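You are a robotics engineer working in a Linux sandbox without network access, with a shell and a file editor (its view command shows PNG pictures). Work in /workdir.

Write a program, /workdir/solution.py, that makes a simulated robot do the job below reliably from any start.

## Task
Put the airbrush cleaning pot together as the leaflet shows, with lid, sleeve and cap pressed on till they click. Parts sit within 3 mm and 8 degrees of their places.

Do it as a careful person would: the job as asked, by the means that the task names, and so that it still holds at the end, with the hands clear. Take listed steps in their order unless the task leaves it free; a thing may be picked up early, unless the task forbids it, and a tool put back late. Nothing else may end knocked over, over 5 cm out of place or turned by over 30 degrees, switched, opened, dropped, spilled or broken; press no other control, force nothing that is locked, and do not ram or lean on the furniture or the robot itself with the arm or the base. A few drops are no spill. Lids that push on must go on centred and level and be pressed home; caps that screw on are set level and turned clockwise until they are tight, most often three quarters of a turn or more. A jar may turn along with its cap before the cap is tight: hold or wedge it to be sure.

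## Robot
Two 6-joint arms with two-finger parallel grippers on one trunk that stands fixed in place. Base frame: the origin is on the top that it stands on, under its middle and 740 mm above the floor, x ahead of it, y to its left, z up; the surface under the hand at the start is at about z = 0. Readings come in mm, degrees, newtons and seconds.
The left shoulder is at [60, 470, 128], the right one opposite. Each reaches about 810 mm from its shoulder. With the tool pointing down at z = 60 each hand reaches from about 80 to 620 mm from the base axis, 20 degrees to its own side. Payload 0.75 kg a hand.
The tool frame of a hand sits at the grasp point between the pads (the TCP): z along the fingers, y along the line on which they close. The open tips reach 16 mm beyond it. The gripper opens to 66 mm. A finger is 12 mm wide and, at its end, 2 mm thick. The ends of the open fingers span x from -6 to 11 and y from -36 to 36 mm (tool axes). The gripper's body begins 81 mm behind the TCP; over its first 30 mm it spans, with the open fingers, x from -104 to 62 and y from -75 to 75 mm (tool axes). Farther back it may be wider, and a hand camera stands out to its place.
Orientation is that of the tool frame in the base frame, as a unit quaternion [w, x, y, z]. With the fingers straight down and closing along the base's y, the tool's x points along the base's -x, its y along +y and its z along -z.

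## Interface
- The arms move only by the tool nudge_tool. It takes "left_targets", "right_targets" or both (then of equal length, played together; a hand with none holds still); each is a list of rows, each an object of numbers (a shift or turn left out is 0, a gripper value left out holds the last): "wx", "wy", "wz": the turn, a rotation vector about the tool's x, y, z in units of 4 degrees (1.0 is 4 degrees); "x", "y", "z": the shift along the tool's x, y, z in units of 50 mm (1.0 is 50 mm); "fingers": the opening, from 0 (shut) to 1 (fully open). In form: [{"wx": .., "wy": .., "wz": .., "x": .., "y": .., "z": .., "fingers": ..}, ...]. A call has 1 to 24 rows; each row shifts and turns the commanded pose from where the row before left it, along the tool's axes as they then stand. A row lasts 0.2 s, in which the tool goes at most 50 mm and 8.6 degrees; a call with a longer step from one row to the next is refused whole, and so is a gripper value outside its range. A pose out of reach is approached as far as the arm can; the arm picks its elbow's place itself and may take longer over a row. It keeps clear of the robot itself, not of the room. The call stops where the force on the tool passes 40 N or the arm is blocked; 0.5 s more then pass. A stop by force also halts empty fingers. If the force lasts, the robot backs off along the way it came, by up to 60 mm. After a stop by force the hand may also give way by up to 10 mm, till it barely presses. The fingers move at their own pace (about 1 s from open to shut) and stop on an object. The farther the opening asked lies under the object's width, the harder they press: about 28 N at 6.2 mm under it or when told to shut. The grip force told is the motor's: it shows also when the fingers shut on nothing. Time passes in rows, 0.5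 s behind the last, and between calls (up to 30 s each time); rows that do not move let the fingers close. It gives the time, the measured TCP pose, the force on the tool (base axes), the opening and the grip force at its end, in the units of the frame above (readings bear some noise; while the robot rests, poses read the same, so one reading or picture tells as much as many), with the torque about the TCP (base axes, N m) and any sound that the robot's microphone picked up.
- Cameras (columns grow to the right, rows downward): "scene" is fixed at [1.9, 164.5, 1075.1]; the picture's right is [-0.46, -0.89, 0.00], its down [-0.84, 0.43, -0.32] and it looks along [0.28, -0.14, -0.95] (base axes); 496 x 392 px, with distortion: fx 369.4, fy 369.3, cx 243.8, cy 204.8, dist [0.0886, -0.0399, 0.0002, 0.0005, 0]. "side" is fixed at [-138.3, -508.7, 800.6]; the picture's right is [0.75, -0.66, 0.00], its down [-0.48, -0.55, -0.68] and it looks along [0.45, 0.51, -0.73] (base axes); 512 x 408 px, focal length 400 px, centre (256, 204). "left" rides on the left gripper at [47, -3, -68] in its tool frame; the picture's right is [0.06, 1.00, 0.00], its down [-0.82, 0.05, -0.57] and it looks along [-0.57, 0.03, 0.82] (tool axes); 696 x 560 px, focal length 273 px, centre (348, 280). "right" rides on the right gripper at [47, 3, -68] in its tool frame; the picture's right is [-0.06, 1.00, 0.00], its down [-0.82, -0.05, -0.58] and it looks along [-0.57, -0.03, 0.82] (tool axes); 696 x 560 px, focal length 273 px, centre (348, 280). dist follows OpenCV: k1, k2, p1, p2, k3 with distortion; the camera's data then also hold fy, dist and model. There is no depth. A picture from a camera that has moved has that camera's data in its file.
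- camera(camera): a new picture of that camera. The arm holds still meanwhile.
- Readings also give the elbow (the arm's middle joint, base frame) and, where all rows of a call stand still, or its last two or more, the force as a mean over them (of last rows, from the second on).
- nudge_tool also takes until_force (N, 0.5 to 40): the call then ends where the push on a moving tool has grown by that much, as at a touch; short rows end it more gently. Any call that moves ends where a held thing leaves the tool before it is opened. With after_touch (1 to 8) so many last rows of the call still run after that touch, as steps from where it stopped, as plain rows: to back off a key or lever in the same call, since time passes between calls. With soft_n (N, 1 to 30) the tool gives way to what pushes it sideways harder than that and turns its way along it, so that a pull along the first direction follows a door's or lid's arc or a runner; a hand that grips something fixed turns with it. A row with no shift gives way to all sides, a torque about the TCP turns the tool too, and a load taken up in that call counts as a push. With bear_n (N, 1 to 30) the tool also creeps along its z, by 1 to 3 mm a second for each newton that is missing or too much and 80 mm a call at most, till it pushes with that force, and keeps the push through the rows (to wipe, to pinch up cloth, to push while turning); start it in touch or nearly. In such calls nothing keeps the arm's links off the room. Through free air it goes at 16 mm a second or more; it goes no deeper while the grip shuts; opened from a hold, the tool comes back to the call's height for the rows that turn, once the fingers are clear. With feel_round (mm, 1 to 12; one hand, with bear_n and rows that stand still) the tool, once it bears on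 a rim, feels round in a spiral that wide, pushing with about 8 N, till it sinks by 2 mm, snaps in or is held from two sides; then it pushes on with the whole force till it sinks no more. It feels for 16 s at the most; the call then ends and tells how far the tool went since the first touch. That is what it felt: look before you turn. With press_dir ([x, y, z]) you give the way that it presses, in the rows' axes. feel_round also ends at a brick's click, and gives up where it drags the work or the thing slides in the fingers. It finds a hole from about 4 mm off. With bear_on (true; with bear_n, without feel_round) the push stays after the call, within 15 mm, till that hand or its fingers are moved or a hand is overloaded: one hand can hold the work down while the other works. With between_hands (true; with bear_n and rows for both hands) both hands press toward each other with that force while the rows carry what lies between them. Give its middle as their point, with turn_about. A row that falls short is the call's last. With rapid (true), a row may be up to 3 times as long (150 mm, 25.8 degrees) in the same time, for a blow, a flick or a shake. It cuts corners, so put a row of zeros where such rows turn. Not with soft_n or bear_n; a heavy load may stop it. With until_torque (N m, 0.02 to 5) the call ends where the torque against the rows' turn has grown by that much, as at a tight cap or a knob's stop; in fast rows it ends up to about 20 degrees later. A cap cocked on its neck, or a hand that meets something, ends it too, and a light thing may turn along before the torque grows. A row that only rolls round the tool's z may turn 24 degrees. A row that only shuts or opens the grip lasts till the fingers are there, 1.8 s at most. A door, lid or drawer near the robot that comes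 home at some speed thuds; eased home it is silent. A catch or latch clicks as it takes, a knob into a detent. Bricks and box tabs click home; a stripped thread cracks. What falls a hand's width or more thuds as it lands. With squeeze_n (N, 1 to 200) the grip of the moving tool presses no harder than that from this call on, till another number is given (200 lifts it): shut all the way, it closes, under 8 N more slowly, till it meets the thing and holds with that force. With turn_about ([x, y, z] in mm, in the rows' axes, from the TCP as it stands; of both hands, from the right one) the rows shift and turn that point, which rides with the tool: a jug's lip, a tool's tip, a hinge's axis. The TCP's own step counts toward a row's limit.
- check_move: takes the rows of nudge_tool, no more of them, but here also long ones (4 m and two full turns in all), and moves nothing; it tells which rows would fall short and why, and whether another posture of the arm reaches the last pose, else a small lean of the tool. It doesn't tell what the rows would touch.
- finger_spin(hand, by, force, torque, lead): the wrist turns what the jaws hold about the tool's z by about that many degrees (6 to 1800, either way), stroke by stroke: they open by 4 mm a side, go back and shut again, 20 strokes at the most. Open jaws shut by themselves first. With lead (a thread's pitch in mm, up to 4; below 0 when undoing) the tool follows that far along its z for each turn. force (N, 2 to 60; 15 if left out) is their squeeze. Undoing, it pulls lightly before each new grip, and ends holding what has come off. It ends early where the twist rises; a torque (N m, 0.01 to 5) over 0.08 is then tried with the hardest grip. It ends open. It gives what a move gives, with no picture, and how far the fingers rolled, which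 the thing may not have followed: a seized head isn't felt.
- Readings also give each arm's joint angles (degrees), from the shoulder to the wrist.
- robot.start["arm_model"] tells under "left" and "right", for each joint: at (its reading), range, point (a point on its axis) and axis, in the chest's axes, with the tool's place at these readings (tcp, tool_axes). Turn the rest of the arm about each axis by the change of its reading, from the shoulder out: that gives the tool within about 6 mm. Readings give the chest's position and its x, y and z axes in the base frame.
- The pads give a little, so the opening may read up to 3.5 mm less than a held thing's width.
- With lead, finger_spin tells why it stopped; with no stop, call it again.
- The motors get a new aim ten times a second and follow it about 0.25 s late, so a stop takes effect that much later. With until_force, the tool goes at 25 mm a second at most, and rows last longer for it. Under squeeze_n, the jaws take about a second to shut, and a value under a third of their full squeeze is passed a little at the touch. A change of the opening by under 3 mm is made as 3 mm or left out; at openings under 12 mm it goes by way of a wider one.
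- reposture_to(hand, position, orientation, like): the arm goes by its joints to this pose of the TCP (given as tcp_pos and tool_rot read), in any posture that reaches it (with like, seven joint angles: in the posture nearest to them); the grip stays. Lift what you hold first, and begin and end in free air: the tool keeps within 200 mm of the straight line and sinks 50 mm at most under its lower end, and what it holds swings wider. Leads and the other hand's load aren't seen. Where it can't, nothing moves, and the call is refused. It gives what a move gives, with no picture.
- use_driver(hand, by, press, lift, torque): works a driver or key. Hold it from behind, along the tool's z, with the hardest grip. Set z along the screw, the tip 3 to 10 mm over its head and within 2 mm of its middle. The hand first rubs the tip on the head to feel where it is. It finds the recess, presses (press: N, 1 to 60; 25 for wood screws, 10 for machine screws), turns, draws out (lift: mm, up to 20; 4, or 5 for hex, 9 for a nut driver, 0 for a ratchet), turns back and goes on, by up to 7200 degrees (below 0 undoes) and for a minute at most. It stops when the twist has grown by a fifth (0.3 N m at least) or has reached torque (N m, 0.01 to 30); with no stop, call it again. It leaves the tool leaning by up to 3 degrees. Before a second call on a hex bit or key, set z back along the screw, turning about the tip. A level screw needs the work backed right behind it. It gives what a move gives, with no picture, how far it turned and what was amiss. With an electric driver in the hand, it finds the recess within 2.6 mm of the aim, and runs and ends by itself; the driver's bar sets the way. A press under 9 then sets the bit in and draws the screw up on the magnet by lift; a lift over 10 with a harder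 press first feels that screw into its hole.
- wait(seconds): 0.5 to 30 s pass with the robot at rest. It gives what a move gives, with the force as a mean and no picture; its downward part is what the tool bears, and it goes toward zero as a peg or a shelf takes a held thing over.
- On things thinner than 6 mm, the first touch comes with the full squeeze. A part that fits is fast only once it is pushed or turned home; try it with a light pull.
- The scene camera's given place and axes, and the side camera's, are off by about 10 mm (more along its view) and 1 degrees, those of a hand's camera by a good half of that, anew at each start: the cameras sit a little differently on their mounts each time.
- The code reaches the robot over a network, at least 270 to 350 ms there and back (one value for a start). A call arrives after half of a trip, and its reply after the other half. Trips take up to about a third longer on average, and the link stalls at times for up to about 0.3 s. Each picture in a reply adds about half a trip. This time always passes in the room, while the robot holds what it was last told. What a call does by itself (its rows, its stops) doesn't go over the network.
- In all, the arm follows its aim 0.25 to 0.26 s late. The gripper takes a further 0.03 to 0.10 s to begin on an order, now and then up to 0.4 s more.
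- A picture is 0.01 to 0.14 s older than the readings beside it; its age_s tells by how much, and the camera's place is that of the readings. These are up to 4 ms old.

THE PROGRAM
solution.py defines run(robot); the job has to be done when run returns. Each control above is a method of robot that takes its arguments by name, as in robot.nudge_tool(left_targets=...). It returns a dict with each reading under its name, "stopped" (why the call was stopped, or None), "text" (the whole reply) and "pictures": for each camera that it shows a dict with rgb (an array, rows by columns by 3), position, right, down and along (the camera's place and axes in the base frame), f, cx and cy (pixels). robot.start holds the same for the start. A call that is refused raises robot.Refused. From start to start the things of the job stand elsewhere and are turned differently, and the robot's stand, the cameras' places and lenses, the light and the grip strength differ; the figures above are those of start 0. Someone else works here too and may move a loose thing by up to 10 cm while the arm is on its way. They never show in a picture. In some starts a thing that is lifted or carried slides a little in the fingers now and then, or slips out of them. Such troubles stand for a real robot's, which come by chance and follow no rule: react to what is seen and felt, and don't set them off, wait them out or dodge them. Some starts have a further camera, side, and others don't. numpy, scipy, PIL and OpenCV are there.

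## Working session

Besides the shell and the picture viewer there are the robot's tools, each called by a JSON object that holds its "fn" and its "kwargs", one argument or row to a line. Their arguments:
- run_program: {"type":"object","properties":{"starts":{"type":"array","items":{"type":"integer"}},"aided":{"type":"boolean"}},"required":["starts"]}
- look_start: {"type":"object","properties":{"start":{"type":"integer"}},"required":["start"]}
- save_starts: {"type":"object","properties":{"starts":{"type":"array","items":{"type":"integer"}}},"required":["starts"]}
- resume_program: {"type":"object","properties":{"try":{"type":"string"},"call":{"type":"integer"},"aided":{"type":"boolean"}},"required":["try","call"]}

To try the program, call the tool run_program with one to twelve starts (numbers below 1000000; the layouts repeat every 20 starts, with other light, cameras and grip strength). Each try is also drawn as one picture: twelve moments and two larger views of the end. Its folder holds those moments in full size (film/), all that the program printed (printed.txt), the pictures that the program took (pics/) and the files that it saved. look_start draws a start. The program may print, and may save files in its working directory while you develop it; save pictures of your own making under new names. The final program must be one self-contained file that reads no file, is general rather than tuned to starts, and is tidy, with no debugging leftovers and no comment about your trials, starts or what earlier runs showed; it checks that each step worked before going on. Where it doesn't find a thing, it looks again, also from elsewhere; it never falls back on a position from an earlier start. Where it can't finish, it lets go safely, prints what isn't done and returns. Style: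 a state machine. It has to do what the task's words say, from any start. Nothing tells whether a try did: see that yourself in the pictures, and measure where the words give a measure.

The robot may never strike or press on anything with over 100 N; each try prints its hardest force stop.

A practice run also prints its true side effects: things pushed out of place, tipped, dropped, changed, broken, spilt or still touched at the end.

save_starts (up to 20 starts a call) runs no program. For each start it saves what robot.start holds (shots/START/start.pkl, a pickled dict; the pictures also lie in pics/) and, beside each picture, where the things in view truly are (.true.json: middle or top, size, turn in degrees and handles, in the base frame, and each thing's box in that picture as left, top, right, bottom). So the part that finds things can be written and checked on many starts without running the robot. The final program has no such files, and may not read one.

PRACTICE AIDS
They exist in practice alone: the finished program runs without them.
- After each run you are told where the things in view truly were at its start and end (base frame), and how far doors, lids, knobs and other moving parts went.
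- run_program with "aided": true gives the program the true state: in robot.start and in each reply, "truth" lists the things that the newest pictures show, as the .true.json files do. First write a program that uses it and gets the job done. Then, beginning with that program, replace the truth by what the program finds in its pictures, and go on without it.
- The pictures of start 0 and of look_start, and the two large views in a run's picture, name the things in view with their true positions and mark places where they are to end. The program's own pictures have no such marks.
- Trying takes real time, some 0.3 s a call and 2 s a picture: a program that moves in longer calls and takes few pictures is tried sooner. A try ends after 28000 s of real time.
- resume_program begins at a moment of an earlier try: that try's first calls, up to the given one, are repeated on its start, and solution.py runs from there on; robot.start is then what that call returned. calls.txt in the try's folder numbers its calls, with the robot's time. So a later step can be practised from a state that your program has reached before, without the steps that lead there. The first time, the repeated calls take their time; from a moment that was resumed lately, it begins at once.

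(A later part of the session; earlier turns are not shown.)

```bash
cd /workdir; cat src/a_geometry.py src/b_chain.py src/c_camera.py
```

```text
"""Puts the airbrush cleaning pot together: lid, inlet sleeve, rest, felt filter, cap.

Lengths are in mm and angles in degrees.  A pose is a 4 x 4 matrix in the base frame.
"""
import itertools
from functools import cached_property

import cv2
import numpy as np
from scipy.spatial.transform import Rotation

SIDES = ("left", "right")
EX, EY, EZ = np.eye(3)


# ---------------------------------------------------------------------------- geometry

def turn(vector):
    """Rotation matrix (or matrices) of a rotation vector."""
    return Rotation.from_rotvec(np.radians(vector)).as_matrix()


def turn_of(matrix):
    """Rotation vector (or vectors) of a rotation matrix."""
    return np.degrees(Rotation.from_matrix(matrix).as_rotvec())


def about(axis, angle):
    """Rotation matrix (or matrices) about axis number 0, 1 or 2."""
    angle = np.radians(angle)
    i, j = (axis + 1) % 3, (axis + 2) % 3
    matrix = np.zeros(np.shape(angle) + (3, 3))
    matrix[..., axis, axis] = 1
    matrix[..., i, i] = matrix[..., j, j] = np.cos(angle)
    matrix[..., j, i] = np.sin(angle)
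    matrix[..., i, j] = -np.sin(angle)
    return matrix


def pose(position=(0, 0, 0), axes=np.eye(3)):
    shape = np.broadcast_shapes(np.shape(position)[:-1], np.shape(axes)[:-2])
    matrix = np.zeros(shape + (4, 4))
    matrix[..., :3, :3], matrix[..., :3, 3], matrix[..., 3, 3] = axes, position, 1
    return matrix


def inverse(frame):
    axes = np.swapaxes(frame[..., :3, :3], -1, -2)
    return pose(-(axes @ frame[..., :3, 3:])[..., 0], axes)


def apply(frame, points):
    """Points (n x 3, or one) given in the frame's axes, in the axes that the frame is given in."""
    if frame.ndim > 2:
        return points @ np.swapaxes(frame[..., :3, :3], -1, -2) + frame[..., None, :3, 3]
    return points @ frame[:3, :3].T + frame[:3, 3]


def shifted(frame, shift):
    return pose(frame[..., :3, 3] + shift, frame[..., :3, :3])


def between(first, second, share):
    """The pose that lies the given share of the way from one pose to another."""
    step = turn_of(first[:3, :3].T @ second[:3, :3])
    share = np.asarray(share, float)[..., None]
    return pose(first[:3, 3] + share * (second[:3, 3] - first[:3, 3]), first[:3, :3] @ turn(share * step))


def gap(first, second):
    """Distance and angle from one pose to another."""
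    return size(second[:3, 3] - first[:3, 3]), size(turn_of(first[:3, :3].T @ second[:3, :3]))


def size(vector):
    return np.linalg.norm(vector, axis=-1)


def unit(vector):
    return vector / (size(vector)[..., None] + 1e-12)


def heading(vector):
    return np.degrees(np.arctan2(vector[..., 1], vector[..., 0]))


def wrapped(angle):
    return (angle + 180) % 360 - 180


def angle_between(first, second):
    return np.degrees(np.arccos(np.clip(np.sum(unit(first) * unit(second), -1), -1, 1)))


def hand_axes(azimuth, lean=0.0):
    """Tool axes with the fingers down and the camera facing the azimuth; leaning lowers the camera."""
    return about(2, azimuth) @ about(1, 180 - np.asarray(lean, float))


# ---------------------------------------------------------------------------- kinematics

class Chain:
    """One arm's kinematics, as its motors read them or, given a fit, as they truly are.

    A fit holds six joint offsets, the foot's shift (3) and tilt (2) and two link length errors.
    """

    JOINTS = [0, 1, 3, 4, 5, 6]
    NO_FIT = np.zeros(13)

    def __init__(self, start, side):
        model = start["arm_model"][side]
        chest = pose(start["chest position"], np.array(start["chest axes"]).T)
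        points = apply(chest, np.array(model["point"]))[self.JOINTS]
        way = np.sign(model["axis"][0][2])
        self.signs = np.array([way, 1, 1, way, 1, way])
        self.low, self.high = np.sort(np.array(model["range"])[self.JOINTS] * self.signs[:, None]).T
        self.shoulder = points[1]
        upper = points[2] - points[1]
        self.upper, self.fore = size(upper), size(points[4] - points[2])
        self.hand = size(apply(chest, np.array(model["tcp"])) - points[4])
        at = np.array(model["at"])[self.JOINTS] * self.signs
        upper = (about(2, at[0]) @ about(1, at[1])).T @ upper
        self.crook = np.degrees(np.arctan2(upper[0], upper[2]))

    def foot(self, fit):
        return pose(self.shoulder + fit[6:9], about(0, fit[9]) @ about(1, fit[10]))

    def links(self, joints, fit=NO_FIT):
        """Elbow, wrist and tool pose at these joint readings."""
        q = np.moveaxis(joints + fit[:6], -1, 0)
        foot = self.foot(fit)
        waist = foot[:3, :3] @ about(2, q[0])
        elbow = foot[:3, 3] + (waist @ about(1, q[1] + self.crook))[..., 2] * (self.upper + fit[11])
        fore = waist @ about(1, q[1] + q[2])
        wrist = elbow + fore[..., 2] * (self.fore + fit[12])
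        axes = fore @ about(2, q[3]) @ about(1, q[4]) @ about(2, q[5])
        return elbow, wrist, pose(wrist + axes[..., 2] * self.hand, axes)

    def tool(self, joints, fit=NO_FIT):
        return self.links(joints, fit)[2]

    def joints(self, tool, fit=NO_FIT):
        """Joint readings at which the tool has this pose; out of reach, the elbow comes out straight."""
        tool = inverse(self.foot(fit)) @ tool
        wrist = tool[..., :3, 3] - tool[..., :3, 2] * self.hand
        upper, fore = self.upper + fit[11], self.fore + fit[12]
        bend = np.arccos(np.clip((size(wrist) ** 2 - upper ** 2 - fore ** 2) / (2 * upper * fore), -1, 1))
        rise = np.arctan2(size(wrist[..., :2]), wrist[..., 2])
        rise -= np.arctan2(fore * np.sin(bend), upper + fore * np.cos(bend))
        q = [heading(wrist), np.degrees(rise) - self.crook, np.degrees(bend) + self.crook]
        m = np.swapaxes(about(2, q[0]) @ about(1, q[1] + q[2]), -1, -2) @ tool[..., :3, :3]
        q += [heading(m[..., :2, 2]), np.degrees(np.arccos(np.clip(m[..., 2, 2], -1, 1))),
              np.degrees(np.arctan2(m[..., 2, 1], -m[..., 2, 0]))]
        return np.stack(q, -1) - fit[:6]

    def jacobian(self, joints, point=np.zeros(3)):
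        """Shift of a point of the tool and turn of the tool for each degree of each joint (6 x 6)."""
        tools = self.tool(joints + np.vstack([np.zeros(6), np.eye(6) * 0.01]))
        places = apply(tools, np.array([point], float))[:, 0]
        return np.hstack([places[1:] - places[0], turn_of(tools[1:, :3, :3] @ tools[0, :3, :3].T)]).T / 0.01


def read_pose(reply, side):
    w, x, y, z = reply[side + "_tool_rot"]
    return pose(reply[side + "_tcp_pos"], Rotation.from_quat([x, y, z, w]).as_matrix())


def camera_pose(picture):
    axes = np.array([picture["right"], picture["down"], picture["along"]]).T
    return pose(picture["position"], Rotation.from_matrix(axes).as_matrix())


def rows_along(poses):
    """Rows for nudge_tool that lead from the first pose through the others."""
    rows = []
    for step in inverse(poses[:-1]) @ poses[1:]:
        values = np.r_[step[:3, 3] / 50, turn_of(step[:3, :3]) / 4]
        rows.append(dict(zip(("x", "y", "z", "wx", "wy", "wz"), map(float, values))))
    return rows


# ---------------------------------------------------------------------------- hand cameras

BOARD_Z = 12.0
OPEN = 66.0
FINGERTIPS = np.array([2.5, 0.0, 15.8])
# One finger in tool axes, y counted from its pad: three edges of its outline, and convex pieces that cover it.
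FINGER_EDGES = [((13.9, 14.06, -12.57), (7.85, 1.17, 17.29), 14, 0.0, 0.92),
                ((5.14, -0.03, 15.8), (-1.68, -0.08, 15.72), 8, 0.2, 0.8),
                ((-1.68, -0.08, 15.72), (-17.47, 4.36, -27.6), 24, 0.05, 1.0)]
FINGER_CUTS = [(15.9, -1.8, 7.0, -0.1, 1.6), (-12.6, -12.2, 14.2, 2.6, 14.4), (-30.0, -18.8, 19.5, 4.4, 20.0),
               (-48.0, -26.0, 28.0, 5.5, 25.0), (-74.0, -27.0, 22.0, 5.5, 27.0)]


def finger_cuts(opening):
    """Corners of the fingers' cross-sections: finger x section x corner x 3."""
    return np.array([[[(x, way * (opening / 2 + y), z) for x in (x0, x1) for y in (y0, y1)]
                      for z, x0, x1, y0, y1 in FINGER_CUTS] for way in (-1, 1)])


def finger_distance(points, opening):
    """About how far points, in tool axes, lie outside the fingers."""
    x, y, z = points[..., 0], np.abs(points[..., 1]) - opening / 2, points[..., 2]
    heights, *limits = np.array(FINGER_CUTS[::-1]).T
    x0, x1, y0, y1 = (np.interp(z, heights, limit) for limit in limits)
    return np.max([x0 - x, x - x1, y0 - y, y - y1, z - heights[-1]], 0)


def sample(image, pixels):
    """The image's values at pixel places of any shape."""
    count = pixels.size // 2
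    flat = np.zeros((count // 512 + 1, 512, 2), np.float32)
    flat.reshape(-1, 2)[:count] = pixels.reshape(-1, 2)
    values = cv2.remap(image, flat, None, cv2.INTER_LINEAR, borderMode=cv2.BORDER_REPLICATE)
    return values.reshape((-1,) + image.shape[2:])[:count].reshape(pixels.shape[:-1] + image.shape[2:])


def blur(image, width):
    return cv2.GaussianBlur(image, (0, 0), width)


class Lens:
    def __init__(self, picture):
        self.focal = np.array([picture["f"], picture.get("fy", picture["f"])])
        self.centre = np.array([picture["cx"], picture["cy"]]) - 0.5
        self.matrix = np.array([[self.focal[0], 0, self.centre[0]], [0, self.focal[1], self.centre[1]], [0, 0, 1]])
        self.distortion = np.asarray(picture.get("dist", np.zeros(5)), float)

    def pixels(self, points):
        """Pixels of points given in the camera's axes."""
        flat = points[..., :2] / np.maximum(points[..., 2:], 2.0)
        if self.distortion.any():
            square = np.minimum(np.sum(flat ** 2, -1, keepdims=True), 1.5)
            flat = flat * (1 + self.distortion[0] * square + self.distortion[1] * square ** 2)
        return flat * self.focal + self.centre

    def rays(self, pixels):
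        flat = (pixels - self.centre) / self.focal
        if self.distortion.any():
            flat = cv2.undistortPoints(pixels.reshape(-1, 1, 2).astype(float), self.matrix, self.distortion)
        return np.concatenate([flat.reshape(pixels.shape), np.ones(pixels.shape[:-1] + (1,))], -1)


class Rig:
    """What is known of one arm and its camera: the chain's fit (13), the hand's shift (3), the camera's turn (3)."""

    SPREAD = np.array([1.2, 1.0, 1.0, 2.5, 2.0, 2.0, 1.5, 1.5, 1.5, 0.4, 0.4, 0.6, 0.6] + [0.6] * 3 + [0.25] * 3)

    def __init__(self, start, side):
        self.side = side
        self.chain = Chain(start, side)
        self.told_mount = inverse(read_pose(start, side)) @ camera_pose(start["pictures"][side])
        self.finger_mount = self.told_mount
        self.values = np.zeros(len(self.SPREAD))
        self.wood = np.log(np.array([206, 168, 114], np.float32))

    def tool(self, joints, values=None):
        """The tool's true pose at these joint readings."""
        values = self.values if values is None else values
        return self.chain.tool(joints, values[:13]) @ pose(values[13:16])

    def joints(self, tool):
        """The joint readings at which the tool truly has this pose."""
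        return self.chain.joints(tool @ pose(-self.values[13:16]), self.values[:13])

    def mount(self, values=None):
        """The camera's pose in the tool's axes."""
        values = self.values if values is None else values
        return pose(FINGERTIPS, turn(values[16:])) @ pose(-FINGERTIPS) @ self.finger_mount

    def camera(self, joints, values=None):
        return self.tool(joints, values) @ self.mount(values)

    def fit_fingers(self, views):
        """Finds the camera's true place on the hand from the outline of the open fingers."""
        lens = views[0].lens
        grey = blur(np.mean([view.rgb.mean(2) for view in views], 0).astype(np.float32), 0.8)
        points, tangents = [], []
        for way, (first, last, count, low, high) in itertools.product((-1, 1), FINGER_EDGES):
            first, last = ((np.array(end) + EY * OPEN / 2) * (1, way, 1) for end in (first, last))
            points += list(first + np.linspace(low, high, count)[:, None] * (last - first))
            tangents += [way * (last - first)] * count
        points, tangents = np.array(points), unit(np.array(tangents))

        def mount_at(change):
            return pose(self.told_mount[:3, 3] + change[:3], turn(change[3:]) @ self.told_mount[:3, :3])

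        def outline(change):
            return outline_pixels(lens, inverse(mount_at(change)), points, tangents)

        normals = outline(np.zeros(6))[1]
        shifts = np.array(list(itertools.product(np.arange(-21, 22, 1.5), repeat=3)))
        pixels = lens.pixels(apply(inverse(self.told_mount), points - shifts[:, None]))
        shade = np.log(grey + 15)
        contrast = np.clip(sample(shade, pixels + 3 * normals) - sample(shade, pixels - 3 * normals), -0.5, 0.7)
        change = np.r_[shifts[contrast.mean(1).argmax()], 0, 0, 0]
        hold = 0.3 / np.array([8, 8, 8, 0.5, 0.5, 0.5])
        for reach in (8, 5, 3, 2, 2):
            pixels, normals = outline(change)
            steps = np.arange(-reach - 0.75, reach + 0.8, 0.25)
            profile = sample(grey, pixels[:, None] + steps[:, None] * normals[:, None])
            offsets, strength = peak(profile[:, 6:] - profile[:, :-6], steps[3:-3])
            slopes = np.array([np.sum((outline(change + step)[0] - pixels) * normals, 1) / 0.01
                               for step in np.eye(6) * 0.01]).T
            change = change + robust_step(slopes, offsets, strength > 8, reach / 5, hold, -change)
        self.finger_mount = mount_at(change)
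        return np.median(np.abs(offsets)) < 0.5


def outline_pixels(lens, frame, points, tangents):
    """Pixels of an outline's points, and its normals there; frame leads into the camera's axes."""
    pixels = lens.pixels(apply(frame, points))
    along = unit(lens.pixels(apply(frame, points + 0.01 * tangents)) - pixels)
    return pixels, along[:, ::-1] * (-1, 1)


def peak(scores, steps):
    """Place and height of each row's highest peak."""
    best = scores.max(1)
    near = np.abs(steps - steps[scores.argmax(1), None]) < 1.8
    weights = np.clip(scores - 0.6 * best[:, None], 0, None) * near + 1e-9
    return (weights * steps).sum(1) / weights.sum(1), best


def robust_step(slopes, misses, weights, scale, hold, pull):
    """The least-squares step that discounts outliers; hold ties each unknown to its entry of pull."""
    step = np.zeros(slopes.shape[1])
    for softness in (4, 2, 1, 1):
        trust = weights / (1 + ((misses - slopes @ step) / (scale * softness)) ** 2)
        normal = slopes.T @ (slopes * trust[:, None]) + np.diag(hold ** 2)
        step = np.linalg.solve(normal, slopes.T @ (misses * trust) + hold ** 2 * pull)
    return step


class View:
    """A picture, and where the camera truly was when it took it."""

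    def __init__(self, picture, rig=None, opening=OPEN):
        self.rig, self.opening = rig, opening
        self.rgb = picture["rgb"]
        self.lens = Lens(picture)
        self.told = camera_pose(picture)
        self.joints = rig.chain.joints(self.told @ inverse(rig.told_mount)) if rig else None
        self.jitter, self.screens = np.zeros(6), []

    @property
    def camera(self):
        if not self.rig:
            return self.told
        camera = self.rig.camera(self.joints)
        return pose(camera[:3, 3] + self.jitter[:3], turn(self.jitter[3:]) @ camera[:3, :3])

    @property
    def tool(self):
        return self.camera @ inverse(self.rig.mount())

    def correct(self, change):
        """Moves the camera, and with it all that the picture shows."""
        camera, unjittered = change @ self.camera, self.rig.camera(self.joints)
        self.jitter = np.r_[camera[:3, 3] - unjittered[:3, 3], turn_of(camera[:3, :3] @ unjittered[:3, :3].T)]

    def pixels(self, points):
        return self.lens.pixels(apply(inverse(self.camera), points))

    def on_level(self, pixels, height=BOARD_Z):
        """Where the pixels' rays meet a level plane."""
        camera = self.camera
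        rays = self.lens.rays(pixels) @ camera[:3, :3].T
        return camera[:3, 3] + rays * (height - camera[2, 3]) / np.minimum(rays[..., 2:], -0.05)

    def clear(self, margin=3):
        """Mask of the pixels that the hand's own fingers leave free."""
        mask = np.ones(self.rgb.shape[:2], np.uint8)
        if self.rig:
            for cuts in self.lens.pixels(apply(inverse(self.rig.mount()), finger_cuts(self.opening))):
                for piece in zip(cuts[:-1], cuts[1:]):
                    cv2.fillConvexPoly(mask, cv2.convexHull(np.round(np.vstack(piece)).astype(np.int32)), 0)
        return cv2.erode(mask, np.ones((2 * margin + 1,) * 2, np.uint8), borderValue=0)

    def shows(self, points, others=()):
        """Which points lie in the picture, hidden neither by the fingers nor by a (shape, pose) of others or screens."""
        camera = self.camera
        local = apply(inverse(camera), points)
        pixels = self.lens.pixels(local)
        shown = (local[:, 2] > 15) & (pixels > 5).all(1) & (pixels < np.array(self.rgb.shape[1::-1]) - 6).all(1)
        steps = np.minimum(np.arange(10, 112, 2.5), size(local)[:, None] - 2)
        rays = apply(self.rig.mount(), (unit(local)[:, None] * steps[..., None]).reshape(-1, 3))
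        shown &= finger_distance(rays, self.opening).reshape(steps.shape).min(1) > 1.0
        rays = points[:, None] + np.arange(1.5, 110, 2.5)[:, None] * unit(camera[:3, 3] - points)[:, None]
        for part, place in [*others, *self.screens]:
            shown &= part.distance(apply(inverse(place), rays)).min(1) > 0.4
        return shown

    @cached_property
    def tones(self):
        """Each pixel's redness, blueness and lightness, compared with the board's."""
        shades = np.log(blur(self.rgb.astype(np.float32), 0.7) + 8)
        wood = self.wood() > 0
        if wood.sum() > 4000:
            self.rig.wood = np.median(shades[wood][::7], 0)
        return (shades - self.rig.wood) @ np.array([[1, 0, 0], [-1, -1, 1], [0, 1, 0]], np.float32)

    def wood(self):
        """Mask of the pixels that show the board, with its paint specks."""
        red, green, blue = np.moveaxis(blur(self.rgb.astype(np.float32), 1.5) + 4, -1, 0)
        other = (blue > 0.73 * red) | (red < 90) | (green < 0.55 * red)
        _, labels, stats, _ = cv2.connectedComponentsWithStats(other.astype(np.uint8))
        speck = (stats[:, cv2.CC_STAT_AREA] < 500)[labels] & (green > 75)
        return cv2.erode((~other | speck).astype(np.uint8) & self.clear(), np.ones((7, 7), np.uint8))
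```

```bash
cd /workdir; cat src/d_calibration.py src/e_arm.py
```

```text
# ---------------------------------------------------------------------------- calibration on the board's grain

class Grain:
    """The board's fine texture in one view, as it would look from straight above."""

    def __init__(self, view, middle, scale, half):
        self.view, self.scale, self.half = view, scale, half
        self.corner = middle[:2] - (190, 380)
        shape = (int(380 / scale), int(760 / scale))
        camera = view.camera
        plane = np.c_[EX * scale, EY * scale, np.r_[self.corner, BOARD_Z] - camera[:3, 3]]
        self.warp = view.lens.matrix @ camera[:3, :3].T @ plane
        shade = np.log(blur(view.rgb.astype(np.float32), 0.6 * scale) + 10)
        shade = cv2.warpPerspective(shade, self.warp, shape, flags=cv2.INTER_LINEAR | cv2.WARP_INVERSE_MAP)
        mask = cv2.warpPerspective(view.wood(), self.warp, shape, flags=cv2.INTER_NEAREST | cv2.WARP_INVERSE_MAP)
        depth = self.warp[2, 0] * np.arange(shape[0]) + self.warp[2, 1] * np.arange(shape[1])[:, None] + self.warp[2, 2]
        mask = (mask * (depth > 20) * (depth < 380)).astype(np.float32)
        fine, broad = (blur(shade * mask[..., None], width) / (blur(mask, width)[..., None] + 1e-3) for width in (1, 5))
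        self.image = (fine - broad) * mask[..., None]
        self.inner = cv2.erode(mask, np.ones((2 * half + 1,) * 2, np.uint8), borderValue=0) > 0
        detail = sum(cv2.cornerMinEigenVal(channel, half) for channel in cv2.split(self.image)) * self.inner
        tops = (detail == cv2.dilate(detail, np.ones((half + 1,) * 2, np.uint8))) & (detail > 1e-5)
        self.spots = np.argwhere(tops)[np.argsort(-detail[tops])]

    def pixels(self, places):
        return cv2.perspectiveTransform(places[None].astype(float), self.warp)[0]

    def match(self, other, reach, count):
        """Pixels of the same spots of the board in this view and the other one, or None."""
        half, span = self.half, self.half + reach
        padded = cv2.copyMakeBorder(other.image, span, span, span, span, cv2.BORDER_CONSTANT)
        here, there = [], []
        for row, column in self.spots[other.inner[tuple(self.spots.T)]][:count]:
            patch = self.image[row - half:row + half + 1, column - half:column + half + 1]
            scores = cv2.matchTemplate(padded[row:row + 2 * span + 1, column:column + 2 * span + 1], patch,
                                       cv2.TM_CCOEFF_NORMED)
            _, best, _, (u, v) = cv2.minMaxLoc(scores)
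            if best < 0.5 or min(u, v) == 0 or max(u, v) == 2 * reach:
                continue
            s = scores[v - 1:v + 2, u - 1:u + 2]
            mixed = (s[2, 2] + s[0, 0] - s[0, 2] - s[2, 0]) / 4
            curve = np.array([[s[1, 2] + s[1, 0] - 2 * best, mixed], [mixed, s[2, 1] + s[0, 1] - 2 * best]])
            if np.linalg.det(curve) > 1e-6:
                fraction = -np.linalg.solve(curve, [s[1, 2] - s[1, 0], s[2, 1] - s[0, 1]]) / 2
                here.append((column, row))
                there.append(np.array([column + u, row + v]) - reach + np.clip(fraction, -1, 1))
        if len(here) < 10:
            return None
        here, there = np.array(here, float), np.array(there)
        agree = cv2.findHomography(here, there, cv2.RANSAC, 1.5)[1]
        if agree is None or agree.sum() < max(9, 0.3 * len(here)):
            return None
        agree = agree.ravel() > 0
        return self.view, other.view, self.pixels(here[agree]), other.pixels(there[agree])


class Calibration:
    """Fits both arms' joint offsets and camera mounts so that all pictures of the board agree."""

    JITTER = np.array([0.15] * 3 + [0.03] * 3)

    def __init__(self, rigs, middle):
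        self.rigs, self.middle = rigs, middle
        self.grains, self.ties = [], []

    def begin(self, views):
        """Calibrates from scratch, coarse and then fine.  True if both arms are well tied in."""
        for scale, half, reach, count in ((1.6, 11, 34, 40), (1.2, 11, 8, 50), (0.7, 13, 5, 90)):
            self.grains = [Grain(view, self.middle, scale, half) for view in views]
            pairs = {tuple(sorted(pair)) for first, grain in enumerate(self.grains)
                     for pair in itertools.product([first], self.partners(grain))}
            ties = [self.grains[first].match(self.grains[second], reach, count) for first, second in sorted(pairs)]
            self.ties = [tie for tie in ties if tie]
            if not self.ties:
                return False
            miss = self.solve(6, scale)
        tied = [view.rig for view in self.views()]
        across = sum(first.rig is not second.rig for first, second, _, _ in self.ties)
        return miss < 0.6 and across >= 2 and all(tied.count(rig) >= 5 for rig in self.rigs)

    def add(self, view):
        """Ties a later picture in, which sharpens the fit for the posture that it was taken in."""
        grain = Grain(view, self.middle, self.grains[0].scale, self.grains[0].half)
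        ties = [grain.match(self.grains[index], 7, 60) for index in self.partners(grain)]
        if any(ties):
            self.ties += [tie for tie in ties if tie]
            self.solve(2, grain.scale)

    def partners(self, grain):
        """Indices of the views that share most of the board with this one, for each arm."""
        chosen = []
        for rig in self.rigs:
            shared = [(other.inner[tuple(grain.spots.T)].sum(), index) for index, other in enumerate(self.grains)
                      if other.view.rig is rig and other is not grain]
            best = sorted(shared, reverse=True)[:3 if rig is grain.view.rig else 1]
            chosen += [index for count, index in best if count >= 12]
        return chosen

    def views(self):
        return list(dict.fromkeys(view for tie in self.ties for view in tie[:2]))

    def solve(self, rounds, scale):
        views = self.views()
        count, width = len(views), len(Rig.SPREAD)
        spread = np.r_[np.tile(Rig.SPREAD, 2), np.tile(self.JITTER, count)]
        for left in range(rounds, 0, -1):
            normal, pull, miss = self.normal_equations(views, 0.7 * scale * left)
            chain = np.hstack([np.zeros((6 * count, 2 * width)), np.eye(6 * count)])
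            for index, rig in enumerate(self.rigs):
                own = [i for i, view in enumerate(views) if view.rig is rig]
                if own:
                    rows = (6 * np.array(own)[:, None] + np.arange(6)).ravel()
                    chain[rows, index * width:(index + 1) * width] = self.slopes(rig, [views[i] for i in own])
            values = np.concatenate([rig.values for rig in self.rigs] + [view.jitter for view in views])
            values += np.linalg.solve(chain.T @ normal @ chain + np.diag(spread ** -2.0),
                                      chain.T @ pull - values / spread ** 2)
            for rig, own in zip(self.rigs, values[:2 * width].reshape(2, -1)):
                rig.values = own
            for view, own in zip(views, values[2 * width:].reshape(-1, 6)):
                view.jitter = own
        return miss

    @staticmethod
    def slopes(rig, views):
        """How each view's camera shifts and turns with each of the rig's values."""
        joints = np.array([view.joints for view in views])
        now = rig.camera(joints)
        columns = []
        for step in np.eye(len(rig.values)) * 0.01:
            moved = rig.camera(joints, rig.values + step)
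            twist = turn_of(moved[:, :3, :3] @ np.swapaxes(now[:, :3, :3], 1, 2))
            columns.append(np.hstack([moved[:, :3, 3] - now[:, :3, 3], twist]).ravel() / 0.01)
        return np.array(columns).T

    def normal_equations(self, views, softness):
        """For the camera poses: a spot seen in one view, carried over the board into another, must meet itself."""
        cameras = {view: view.camera for view in views}
        normal, pull, misses = np.zeros((6 * len(views),) * 2), np.zeros(6 * len(views)), []
        for first, second, here, there in self.ties:
            rays = first.lens.rays(here) @ cameras[first][:3, :3].T
            out = rays * (BOARD_Z - cameras[first][2, 3]) / rays[:, 2:]
            back = cameras[first][:3, 3] + out - cameras[second][:3, 3]
            local = back @ cameras[second][:3, :3]
            miss = there - second.lens.pixels(local)
            by_local = np.concatenate([np.tile(np.eye(2), (len(here), 1, 1)), -local[:, :2, None] / local[:, 2:, None]], 2)
            by_spot = by_local * (second.lens.focal / local[:, 2:])[..., None] @ cameras[second][:3, :3].T
            by_first = by_spot @ (np.eye(3) - out[:, :, None] * EZ / out[:, 2:, None])
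            slopes = np.concatenate([by_first, np.radians(np.cross(out[:, None], by_first)),
                                     -by_spot, np.radians(np.cross(by_spot, back[:, None]))], 2).reshape(-1, 12)
            trust = np.repeat(1 / (softness ** 2 + np.sum(miss ** 2, 1)), 2)
            index = np.r_[np.arange(6) + 6 * views.index(first), np.arange(6) + 6 * views.index(second)]
            normal[np.ix_(index, index)] += slopes.T @ (slopes * trust[:, None])
            pull[index] += slopes.T @ (miss.ravel() * trust)
            misses.append(size(miss))
        return normal, pull, np.median(np.concatenate(misses))


# ---------------------------------------------------------------------------- moving the arms

class Trouble(Exception):
    """A step has not worked."""


class Link:
    """The robot, with its latest readings and a count of the clicks that it has heard."""

    def __init__(self, robot):
        self.robot, self.reply, self.clicks = robot, robot.start, 0

    def call(self, control, **arguments):
        try:
            reply = getattr(self.robot, control)(**arguments)
        except self.robot.Refused as refusal:
            raise Trouble(f"{control} was refused: {refusal}") from refusal
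        called(control, arguments, reply)  # DEV
        if "time" in reply:
            self.reply = reply
        heard = " ".join(line for line in reply["text"].splitlines() if line.startswith("heard"))
        self.clicks += "snap" in heard or "click" in heard
        return reply

    def picture(self, camera):
        return self.call("camera", camera=camera)["pictures"][camera]


class Arm:
    """Moves one arm to true poses, making up for the droop and the friction of its joints."""

    FRICTION = np.array([0.19, 0.92, 0.42, 0.14, 0.21, 0.21])
    STIFFNESS = np.radians([140, 230, 270, 64, 130, 15]) * 1000
    DROOP = np.array([0.0, 1.3, 0.7, 0.0, 0.0, 0.0]) / 500

    def __init__(self, link, side):
        self.link, self.side = link, side
        self.rig = Rig(link.reply, side)
        self.chain = self.rig.chain
        self.play = np.zeros(6)
        self.aim = self.joints - self.droop(self.joints)

    @property
    def joints(self):
        return self.chain.joints(read_pose(self.link.reply, self.side))

    @property
    def tool(self):
        return self.rig.tool(self.joints)

    @property
    def opening(self):
        return self.link.reply[self.side + "_grip_width"]

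    @property
    def force(self):
        return np.array(self.link.reply[self.side + "_wrist_force"])

    def droop(self, joints):
        elbow, _, tool = self.chain.links(joints)
        lever = size(tool[:2, 3] - self.chain.shoulder[:2])
        return self.DROOP * (0, lever, lever - (elbow - self.chain.shoulder) @ about(2, joints[0])[:, 0], 0, 0, 0)

    def look(self):
        return View(self.link.picture(self.side), self.rig, self.opening)

    def send(self, aims, pace=1.0, pause=0, **options):
        """Leads the command through these joint angles.  Returns why it was stopped, or None."""
        path = [self.aim]
        for aim in aims:
            probes = self.chain.tool(np.linspace(path[-1], aim, 9))
            steps = np.array([gap(*pair) for pair in zip(probes, probes[1:])]).max(0) * 8
            path += list(np.linspace(path[-1], aim, 1 + max(1, int(np.ceil(max(steps / (36, 7)) / pace))))[1:])
        path += path[-1:] * pause
        rows = rows_along(self.chain.tool(np.array(path)))
        for first in range(0, len(rows), 24):
            reply = self.link.call("nudge_tool", **{self.side + "_targets": rows[first:first + 24]}, **options)
            if reply["stopped"]:
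                self.play = np.zeros(6)
                self.aim = self.joints - self.droop(self.joints)
                return reply["stopped"]
        self.aim = path[-1]
        return None

    def follow(self, path, pace=1.0, pause=1):
        """Moves in free air through these joint readings."""
        aims, last, play = [], self.joints, self.play
        for joints in path:
            way = np.clip((joints - last) / 0.06, -1, 1)
            play = play + np.abs(way) * (np.sign(way) * self.FRICTION - play)
            aims.append(joints - self.droop(joints) + play)
            step, last = joints - last, joints
        stopped = self.send(aims, pace, pause)
        if stopped:
            raise Trouble(f"the {self.side} arm was stopped: {stopped}")
        wound = np.clip(self.aim + self.droop(self.joints) - self.joints, -self.FRICTION, self.FRICTION)
        self.play = np.where(np.abs(step) > 1.0, np.sign(step) * self.FRICTION, wound)
        self.aim = self.joints - self.droop(self.joints) + self.play

    def line(self, target, pace=1.0, pause=1):
        """Moves the tool straight to a pose."""
        start = self.tool
        count = 1 + int(max(np.array(gap(start, target)) / (15, 6)))
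        self.follow(self.rig.joints(between(start, target, np.arange(1, count + 1) / count)), pace, pause)

    def settle(self, target, point=FINGERTIPS, within=(0.5, 0.5, 1.0), tries=8):
        """Corrects until a point of the tool is where it would be at the target pose.  Returns the miss."""
        for left in range(tries, -1, -1):
            tool = self.tool
            miss = apply(target, point) - apply(tool, point)
            twist = turn_of(target[:3, :3] @ tool[:3, :3].T)
            if not left or size(miss / within) < 1 and size(twist) < 1.0:
                return miss
            slopes = self.chain.jacobian(self.joints, point)
            if size(twist) > 0.8:
                step = np.linalg.solve(slopes, np.r_[miss, twist])
            else:
                step = np.r_[np.linalg.solve(slopes[:3, :3], miss), 0, 0, 0]
            self.follow([self.joints + step], pause=0)

    def lower(self, target, point, step=1.0):
        """Lets a point of the tool sink, plumb and in small steps, to where it is at the target pose.

        Ends early where the point is held up.  Returns the height that is left.
        """
        goal, heights = apply(target, point), []
        for _ in range(60):
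            miss = goal - apply(self.tool, point)
            heights.append(-miss[2])
            DEVS.setdefault("trace", []).append(miss)  # DEV
            if heights[-1] < 0.5 or len(heights) > 4 and heights[-4] - heights[-1] < 0.8 * step:
                break
            twist = turn_of(target[:3, :3] @ self.tool[:3, :3].T)
            wish = np.r_[0.4 * miss[:2], -step, 0.2 * twist]
            if self.send([self.aim + np.linalg.solve(self.chain.jacobian(self.joints, point), wish)]):
                break
        self.take_stock()
        return heights[-1]

    def take_stock(self):
        """Reckons how far the joints are wound up against their friction."""
        self.play = self.aim + self.droop(self.joints) - self.joints

    def fingers(self, opening, squeeze=200):
        self.link.call("nudge_tool", **{self.side + "_targets": [{"fingers": min(opening / OPEN, 1)}]}, squeeze_n=squeeze)

    def push(self, point, forces, enough):
        """Pushes a point of the tool straight down, ever harder until it is enough, and eases off again.

        Each joint is wound up by as much as it gives under its share of the force, so the hand does not slide.
        """
        joints = self.joints
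        slack = joints - self.droop(joints)
        winding = -np.degrees(self.chain.jacobian(joints, point)[2]) / self.STIFFNESS
        for force in forces:
            stopped = self.send([slack + force * winding], 0.2, pause=2)
            log("     push", force, self.force, self.joints - joints, self.link.clicks)  # DEV
            if stopped or enough():
                break
        self.play = np.zeros(6)
        self.send([self.joints - self.droop(self.joints)], 0.4)
```

```bash
cd /workdir; cat src/f_parts.py src/g_finding.py
```

```text
# ---------------------------------------------------------------------------- the parts' shapes

class Round:
    """A turned solid, or a hole, from its (radius, height) profile.  Sharp rings show even against the part itself."""

    def __init__(self, profile, x=0.0, hollow=False, sharp=()):
        self.radii, self.heights = np.array(profile, float).T
        self.centre, self.hollow = x * EX, hollow
        rings = []
        for index, (radius, height) in enumerate(profile):
            axes = about(2, np.linspace(0, 360, int(16 + 1.8 * radius), endpoint=False))
            rings.append(np.c_[self.centre + axes[..., 0] * radius + EZ * height, axes[..., 1],
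                               np.full(len(axes), index in sharp)])
        self.rings = np.vstack(rings)

    def distance(self, points):
        height = points[..., 2]
        beside = np.hypot(points[..., 0] - self.centre[0], points[..., 1]) - np.interp(height, self.heights, self.radii)
        return np.maximum(beside, np.maximum(self.heights[0] - height, height - self.heights[-1]))

    def edges(self, eye):
        """Rows of point (3), tangent (3) and sharpness: the rings, and the flanks as the eye sees them."""
        if self.hollow:
            return self.rings
        heights = np.linspace(self.heights[0], self.heights[-1], 4 + int(np.ptp(self.heights) / 3))[1:-1]
        radii = np.interp(heights, self.heights, self.radii)
        spread = np.degrees(np.arccos(np.minimum(radii / (size((eye - self.centre)[:2]) + 1e-6), 1)))
        flanks = [np.c_[self.centre + about(2, heading(eye - self.centre) + way * spread)[..., 0] * radii[:, None]
                        + EZ * heights[:, None], np.tile([0, 0, 1, 0], (len(heights), 1))] for way in (-1, 1)]
        return np.vstack([self.rings] + flanks)


class Block:
    """A box, or a square hole.  If sharp, its top edges show even against the part itself."""

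    def __init__(self, half, low, high, x=0.0, y=0.0, hollow=False, sharp=False):
        self.centre, self.half = np.array([x, y, (low + high) / 2]), np.array([*half, (high - low) / 2])
        self.hollow = hollow
        lines = []
        for axis, first, second in itertools.product(range(3), (-1, 1), (-1, 1)):
            for share in np.linspace(-1, 1, 4 + int(self.half[axis] / 1.4))[1:-1]:
                corner = np.roll([share, first, second], axis)
                lines.append(np.r_[self.centre + corner * self.half, np.eye(3)[axis], sharp and corner[2] == 1])
        self.lines = np.array(lines)

    def distance(self, points):
        beyond = np.abs(points - self.centre) - self.half
        return np.maximum(np.maximum(beyond[..., 0], beyond[..., 1]), beyond[..., 2])

    def edges(self, eye):
        return self.lines


class Part:
    """A part's shape in its own axes: the origin under its middle and z up, as it sits in the finished pot."""

    ALONG_RAY = np.r_[0.6, 1.2, np.arange(2, 60, 1.7)][:, None]

    def __init__(self, name, pieces, tilts, tones, symmetry=0):
        """It can lie at the tilts about its y axis; tones bound its colour; symmetry is its period, 0 if round."""
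        self.name, self.pieces, self.tilts, self.symmetry = name, pieces, tilts, symmetry
        self.tones = np.array(tones, np.float32).T
        self.skin = np.vstack([piece.edges(EX * 500)[:, :3] for piece in pieces if not piece.hollow])
        self.height, self.radius = self.skin[:, 2].max(), size(self.skin[:, :2]).max()
        self.middle = EZ * self.height / 2

    def distance(self, points):
        """About how far points lie outside the part; below zero within it."""
        distance = np.inf
        for piece in self.pieces:
            own = piece.distance(points)
            distance = np.maximum(distance, -own) if piece.hollow else np.minimum(distance, own)
        return distance

    def likeness(self, view):
        """How well each pixel's colour suits the part, from 0 to 1."""
        low, high = self.tones
        return np.clip(np.minimum(view.tones - low, high - view.tones) / (0.05, 0.1, 0.15) + 0.5, 0, 1).prod(2, np.float32)

    def lying(self, place, yaw, tilt):
        """Its pose when it rests on a level top with its middle over this place."""
        tipped = about(1, tilt)
        rise = -((self.skin - self.middle) @ tipped[2]).min()
        return pose(place + EZ * rise, about(2, yaw) @ tipped) @ pose(-self.middle)

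    def outline(self, eye):
        """Points and tangents of the edges that show from the eye."""
        edges = np.vstack([piece.edges(eye) for piece in self.pieces])
        rays = unit(eye - edges[:, :3])[:, None]
        hidden = self.distance(edges[:, None, :3] + self.ALONG_RAY * rays).min(1) < -0.08
        backed = self.distance(edges[:, None, :3] - self.ALONG_RAY * rays).min(1) < -0.02
        edges = edges[~hidden & ((edges[:, 6] > 0) | ~backed)]
        return edges[:, :3], edges[:, 3:6]


class Squashed(Part):
    """A soft part as the fingers flatten it, to a share of its width along its y axis."""

    def __init__(self, part, share):
        vars(self).update(vars(part))
        self.whole, self.scale = part, np.array([1, share, 1])

    def distance(self, points):
        return self.whole.distance(points / self.scale)

    def outline(self, eye):
        return [values * self.scale for values in self.whole.outline(eye / self.scale)]


class Hand:
    """A gripper's shape, for what it hides from the other arm's camera."""

    BODY = [Block((26, 76), -100, -74, -5), Block((42, 25), -138, -92, -71), Block((36, 32), -260, -100),
            Block((12, 12), -111, -58, 50)]

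    def __init__(self, opening):
        self.opening = opening

    def distance(self, points):
        fingers = np.maximum(finger_distance(points, self.opening), -100 - points[..., 2])
        return np.min([fingers] + [block.distance(points) for block in self.BODY], 0)


LID_TOP, COLLAR_TOP, SOCKET_TOP, SOCKET_X, HOLE_X = 14.0, 25.0, 28.0, -32.0, 31.5
JAR = Part("jar", [Round([(44, 0), (44, 90)])], (0,), [(-0.17, -0.045), (0.0, 0.27), (-0.45, 0.15)])
LID = Part("lid", [Round([(48.4, 0), (48.4, 12.5), (46.9, LID_TOP)]),
                   Round([(15.4, LID_TOP - 1), (15.4, 23.8), (14.2, COLLAR_TOP)]),
                   Block((7.5, 7.5), LID_TOP - 1, SOCKET_TOP, SOCKET_X, sharp=True),
                   Round([(12.7, LID_TOP), (12.7, COLLAR_TOP)], hollow=True, sharp=[1]),
                   Block((4.7, 4.7), LID_TOP, SOCKET_TOP, SOCKET_X, hollow=True, sharp=True),
                   Round([(6.9, 10), (6.9, LID_TOP)], HOLE_X, hollow=True, sharp=[1])],
           (0,), [(-0.3, 0.0), (0.15, 0.55), (-9, -0.45)], 360)
SLEEVE = Part("sleeve", [Round([(5.4, 0), (6.65, 1.5), (6.65, 9.5)]),
                         Round([(9.4, 9), (9.4, 26.2), (8.6, 27)], sharp=[0])],
              (0, 90, 180), [(0.5, 9), (-9, 9), (-9, 0)])
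REST = Part("rest", [Block((4.25, 4.25), 0, 15), Block((5.65, 5.65), 14.2, 53), Block((5.75, 12.55), 52, 56.3),
                     Block((5.7, 2.1), 55, 71.5, y=10.45), Block((5.7, 2.1), 55, 71.5, y=-10.45)],
            (90,), [(-0.36, -0.13), (0.2, 0.6), (-1.2, 0.2)], 180)
FELT = Part("felt", [Round([(11.3, 0), (12.1, 0.8), (12.1, 19.2), (11.3, 20)])],
            (0, 90), [(-0.28, -0.06), (0.1, 0.42), (0.0, 9)])
CAP = Part("cap", [Round([(19.35, 0), (19.35, 22.5), (17.9, 24)])], (0, 90), [(-9, -0.33), (0.5, 9), (-9, 9)])


# ---------------------------------------------------------------------------- finding the parts

STANDING = (6, 6, 0.6, 0.4, 0.4, 10)
ANY_WAY = (4, 4, 4, 8, 8, 8)


def overhead(views, images, places):
    """Mean of the views' images at places in the room, and the weight of the views that show each place."""
    total, weights = 0, 1e-6
    for view, image in zip(views, images):
        local = apply(inverse(view.camera), places)
        weight = sample(view.clear(), view.lens.pixels(local)) * (local[..., 2] > 30) / (1 + (size(local) / 300) ** 4)
        total, weights = total + weight * sample(image, view.lens.pixels(local)), weights + weight
    return (total / weights).astype(np.float32), weights


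def level_grid(middle, reach, step, height):
    xs, ys = (np.arange(-half, half + 0.01, step) + at for at, half in zip(middle, np.broadcast_to(reach, 2)))
    return np.stack(np.broadcast_arrays(xs[:, None], ys, height), -1)


class Board:
    """The work board, found as the largest patch of wood in front of the robot."""

    HALF = np.array([145, 340])

    def __init__(self, views):
        places = level_grid((340, 0), (300, 480), 3, BOARD_Z)
        wood = overhead(views, [view.wood() for view in views], places)[0] > 0.25
        wood = cv2.morphologyEx(wood.astype(np.uint8), cv2.MORPH_OPEN, np.ones((5, 5), np.uint8))
        count, labels, stats, _ = cv2.connectedComponentsWithStats(wood)
        if count < 2 or stats[1:, cv2.CC_STAT_AREA].max() < 7000:
            raise Trouble("the work board was not found")
        patch = places[labels == 1 + stats[1:, cv2.CC_STAT_AREA].argmax()]
        middle, _, angle = cv2.minAreaRect(patch[:, :2].astype(np.float32))
        self.middle = np.r_[middle, BOARD_Z]
        self.frame = pose(self.middle, about(2, (angle + 45) % 90 - 45))

    def beyond(self, points):
        """How far points lie beyond the board's edge, seen from above."""
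        return (np.abs(apply(inverse(self.frame), points)[..., :2]) - self.HALF).max(-1)

    def under(self, point):
        """The point of the board or the table that lies under this one."""
        return np.r_[point[:2], BOARD_Z * (self.beyond(point) < 0)]


def edge_image(part, view):
    """The channels in which the part's edges show: glass only takes the warmth out of what lies behind it."""
    image = blur(view.rgb.astype(np.float32), 0.6)
    return np.dstack([2.5 * (image[..., 0] - image[..., 2]), image[..., 0]]) if part is JAR else image


def seen_outline(part, place, view, others):
    points, tangents = part.outline(apply(inverse(place), view.camera[:3, 3]))
    shown = view.shows(apply(place, points), others)
    return points[shown], tangents[shown]


def nudged(place, change, pivot):
    """The pose shifted, and turned about a point that is given in its own axes."""
    centre = apply(place, pivot)
    return pose(centre + change[..., :3], turn(change[..., 3:])) @ pose(-centre) @ place


def fit(part, place, views, spread, others=(), base=np.eye(4), reach=8):
    """Lays the part's outline on the edges in the views.  Returns its pose and the share of the outline found.

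    The pose, and the spread that it may be off by, are given in the axes of base.
    """
    images = [edge_image(part, view) for view in views]
    change, found = np.zeros(6), np.zeros(0)
    for span in (reach, reach, reach * 0.6, 3, 2, 2):
        tries = nudged(place, change + np.vstack([np.zeros(6), np.eye(6) * 0.01]), part.middle)
        slopes, misses, weights = [], [], []
        for view, image in zip(views, images):
            points, tangents = seen_outline(part, base @ tries[0], view, others)
            frames = inverse(view.camera) @ base @ tries
            pixels, normals = outline_pixels(view.lens, frames[0], points, tangents)
            steps = np.arange(-span - 0.75, span + 0.8, 0.25)
            profile = sample(image, pixels[:, None] + steps[:, None] * normals[:, None])
            contrast = size(profile[:, 6:] - profile[:, :-6]) / (size(profile.mean(1, keepdims=True)) + 30)
            offsets, strength = peak(np.minimum(contrast, 0.1 + contrast / 2) / (1 + (steps[3:-3] / span) ** 2 / 2), steps[3:-3])
            slopes.append(np.sum((view.lens.pixels(apply(frames[1:], points)) - pixels) * normals, 2).T / 0.01)
            misses.append(offsets)
            weights.append(np.clip(strength / 0.06 - 0.35, 0, 1))
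        misses, weights = np.concatenate(misses), np.concatenate(weights)
        change += robust_step(np.vstack(slopes), misses, weights, span / 5, 1.5 / np.array(spread), -change)
        found = (np.abs(misses) < 1.0) * weights
    return nudged(place, change, part.middle), found.sum() / max(len(found), 30)


class Matcher:
    """Scores many poses of a part at once, by the edges of its colour that its outline would lie on."""

    def __init__(self, part, views, others=()):
        self.part, self.views, self.others, self.tensors = part, views, others, []
        for view in views:
            image = blur(np.dstack([view.tones * np.float32((2, 2, 0.6)), part.likeness(view)]), 1.0)
            dx, dy = (cv2.Sobel(image, -1, *order) / 8 for order in ((1, 0), (0, 1)))
            self.tensors.append(blur(np.dstack([(dx * dx).sum(2), 2 * (dx * dy).sum(2), (dy * dy).sum(2)]), 1.0))

    def scores(self, place, shifts):
        total, count = np.zeros(len(shifts)), 0
        for view, tensor in zip(self.views, self.tensors):
            points, tangents = seen_outline(self.part, place, view, self.others)
            points, tangents = (values[::1 + len(points) // 110] for values in (points, tangents))
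            x, y = outline_pixels(view.lens, inverse(view.camera) @ place, points, tangents)[1].T
            entries = sample(tensor, view.pixels(apply(place, points) + shifts[:, None]))
            across = np.sum(entries * np.c_[x * x, x * y, y * y], 2)
            strength = np.sqrt(np.maximum(1.5 * across - 0.5 * (entries[..., 0] + entries[..., 2]), 0))
            total, count = total + (strength / (strength + 0.05)).sum(1), count + len(points)
        return total / max(count, 30)

    def best(self, places, shifts):
        """The best few of the poses, each with its best shift."""
        scores = np.array([self.scores(place, shifts) for place in places])
        return [shifted(places[index], shifts[scores[index].argmax()]) for index in np.argsort(-scores.max(1))]


def colour_match(part, place, views, others=()):
    """How well the colour suits the part where it would be seen."""
    inner = apply(place, part.skin + (part.middle - part.skin) * 0.25)
    inner = inner[part.distance(apply(inverse(place), inner)) < 0]
    values = np.concatenate([sample(part.likeness(view), view.pixels(inner[view.shows(inner, others)])) for view in views])
    return values.sum() / max(len(values), 10)


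def plausible(part, share, colour):
    """Whether a fit shows the part.  Glass takes its colour from what lies behind it, so its outline may do."""
    return share > 0.55 and colour > 0.3 or part is JAR and share > 0.7


def suspects(part, views, board, near, reach):
    """The places within reach of a point where the views show most of the part's colour."""
    width = min(part.radius, part.height / 2 + 20) if part is not REST else 14
    places = level_grid(near, reach, 2.5, 0.0)
    places[..., 2] = BOARD_Z + min(width, part.height) * 0.6
    likeness, weights = overhead(views, [part.likeness(view) for view in views], places)
    likeness *= np.minimum(weights / 0.2, 1)
    score = (blur(likeness, width / 4.5) - blur(likeness, width / 1.5)) * np.where(board.beyond(places) < -8, 1, 0.4)
    tops = (score == cv2.dilate(score, np.ones((11, 11), np.uint8))) & (score > 0.04)
    return [board.under(place) for place in places[tops][np.argsort(-score[tops])[:3]]]


def best_views(views, point, count):
    """The views that show a point from nearest by."""
    around = point + np.vstack([np.eye(3), -np.eye(3)]) * 14
    worth = [view.shows(around).mean() ** 2 / size(view.camera[:3, 3] - point) for view in views]
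    return [views[index] for index in np.argsort(worth)[::-1][:count] if worth[index] > 0]


def search(part, views, board, near, reach, others=()):
    """The pose of a part that lies loose within reach of a point, or None."""
    best, best_worth = None, 0.0
    for spot in suspects(part, views, board, near, reach):
        close = best_views(views, spot + EZ * part.height / 3, 3)
        if not close:
            continue
        matcher = Matcher(part, close, others)
        places = [part.lying(spot, yaw, tilt) for tilt in part.tilts
                  for yaw in (range(0, 360, 10) if tilt == 90 or part.symmetry else [0])]
        shifts = level_grid((0, 0), 8 + part.radius / 3, 1.5 + part.radius / 60, 0.0).reshape(-1, 3)
        for place in matcher.best(places, shifts)[:3]:
            place, share = fit(part, place, close, STANDING, others, reach=5)
            colour = colour_match(part, place, close, others)
            log(part.name,spot,place[:3,3],round(heading(place[:3,2] if abs(place[2,2])<.5 else place[:3,0])),round(place[2,2]),round(share,2),round(colour,2))  # DEV
            if plausible(part, share, colour) and share + colour / 4 > best_worth:
                best, best_worth = place, share + colour / 4
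        if best_worth > 0.85:
            break
    return best
```

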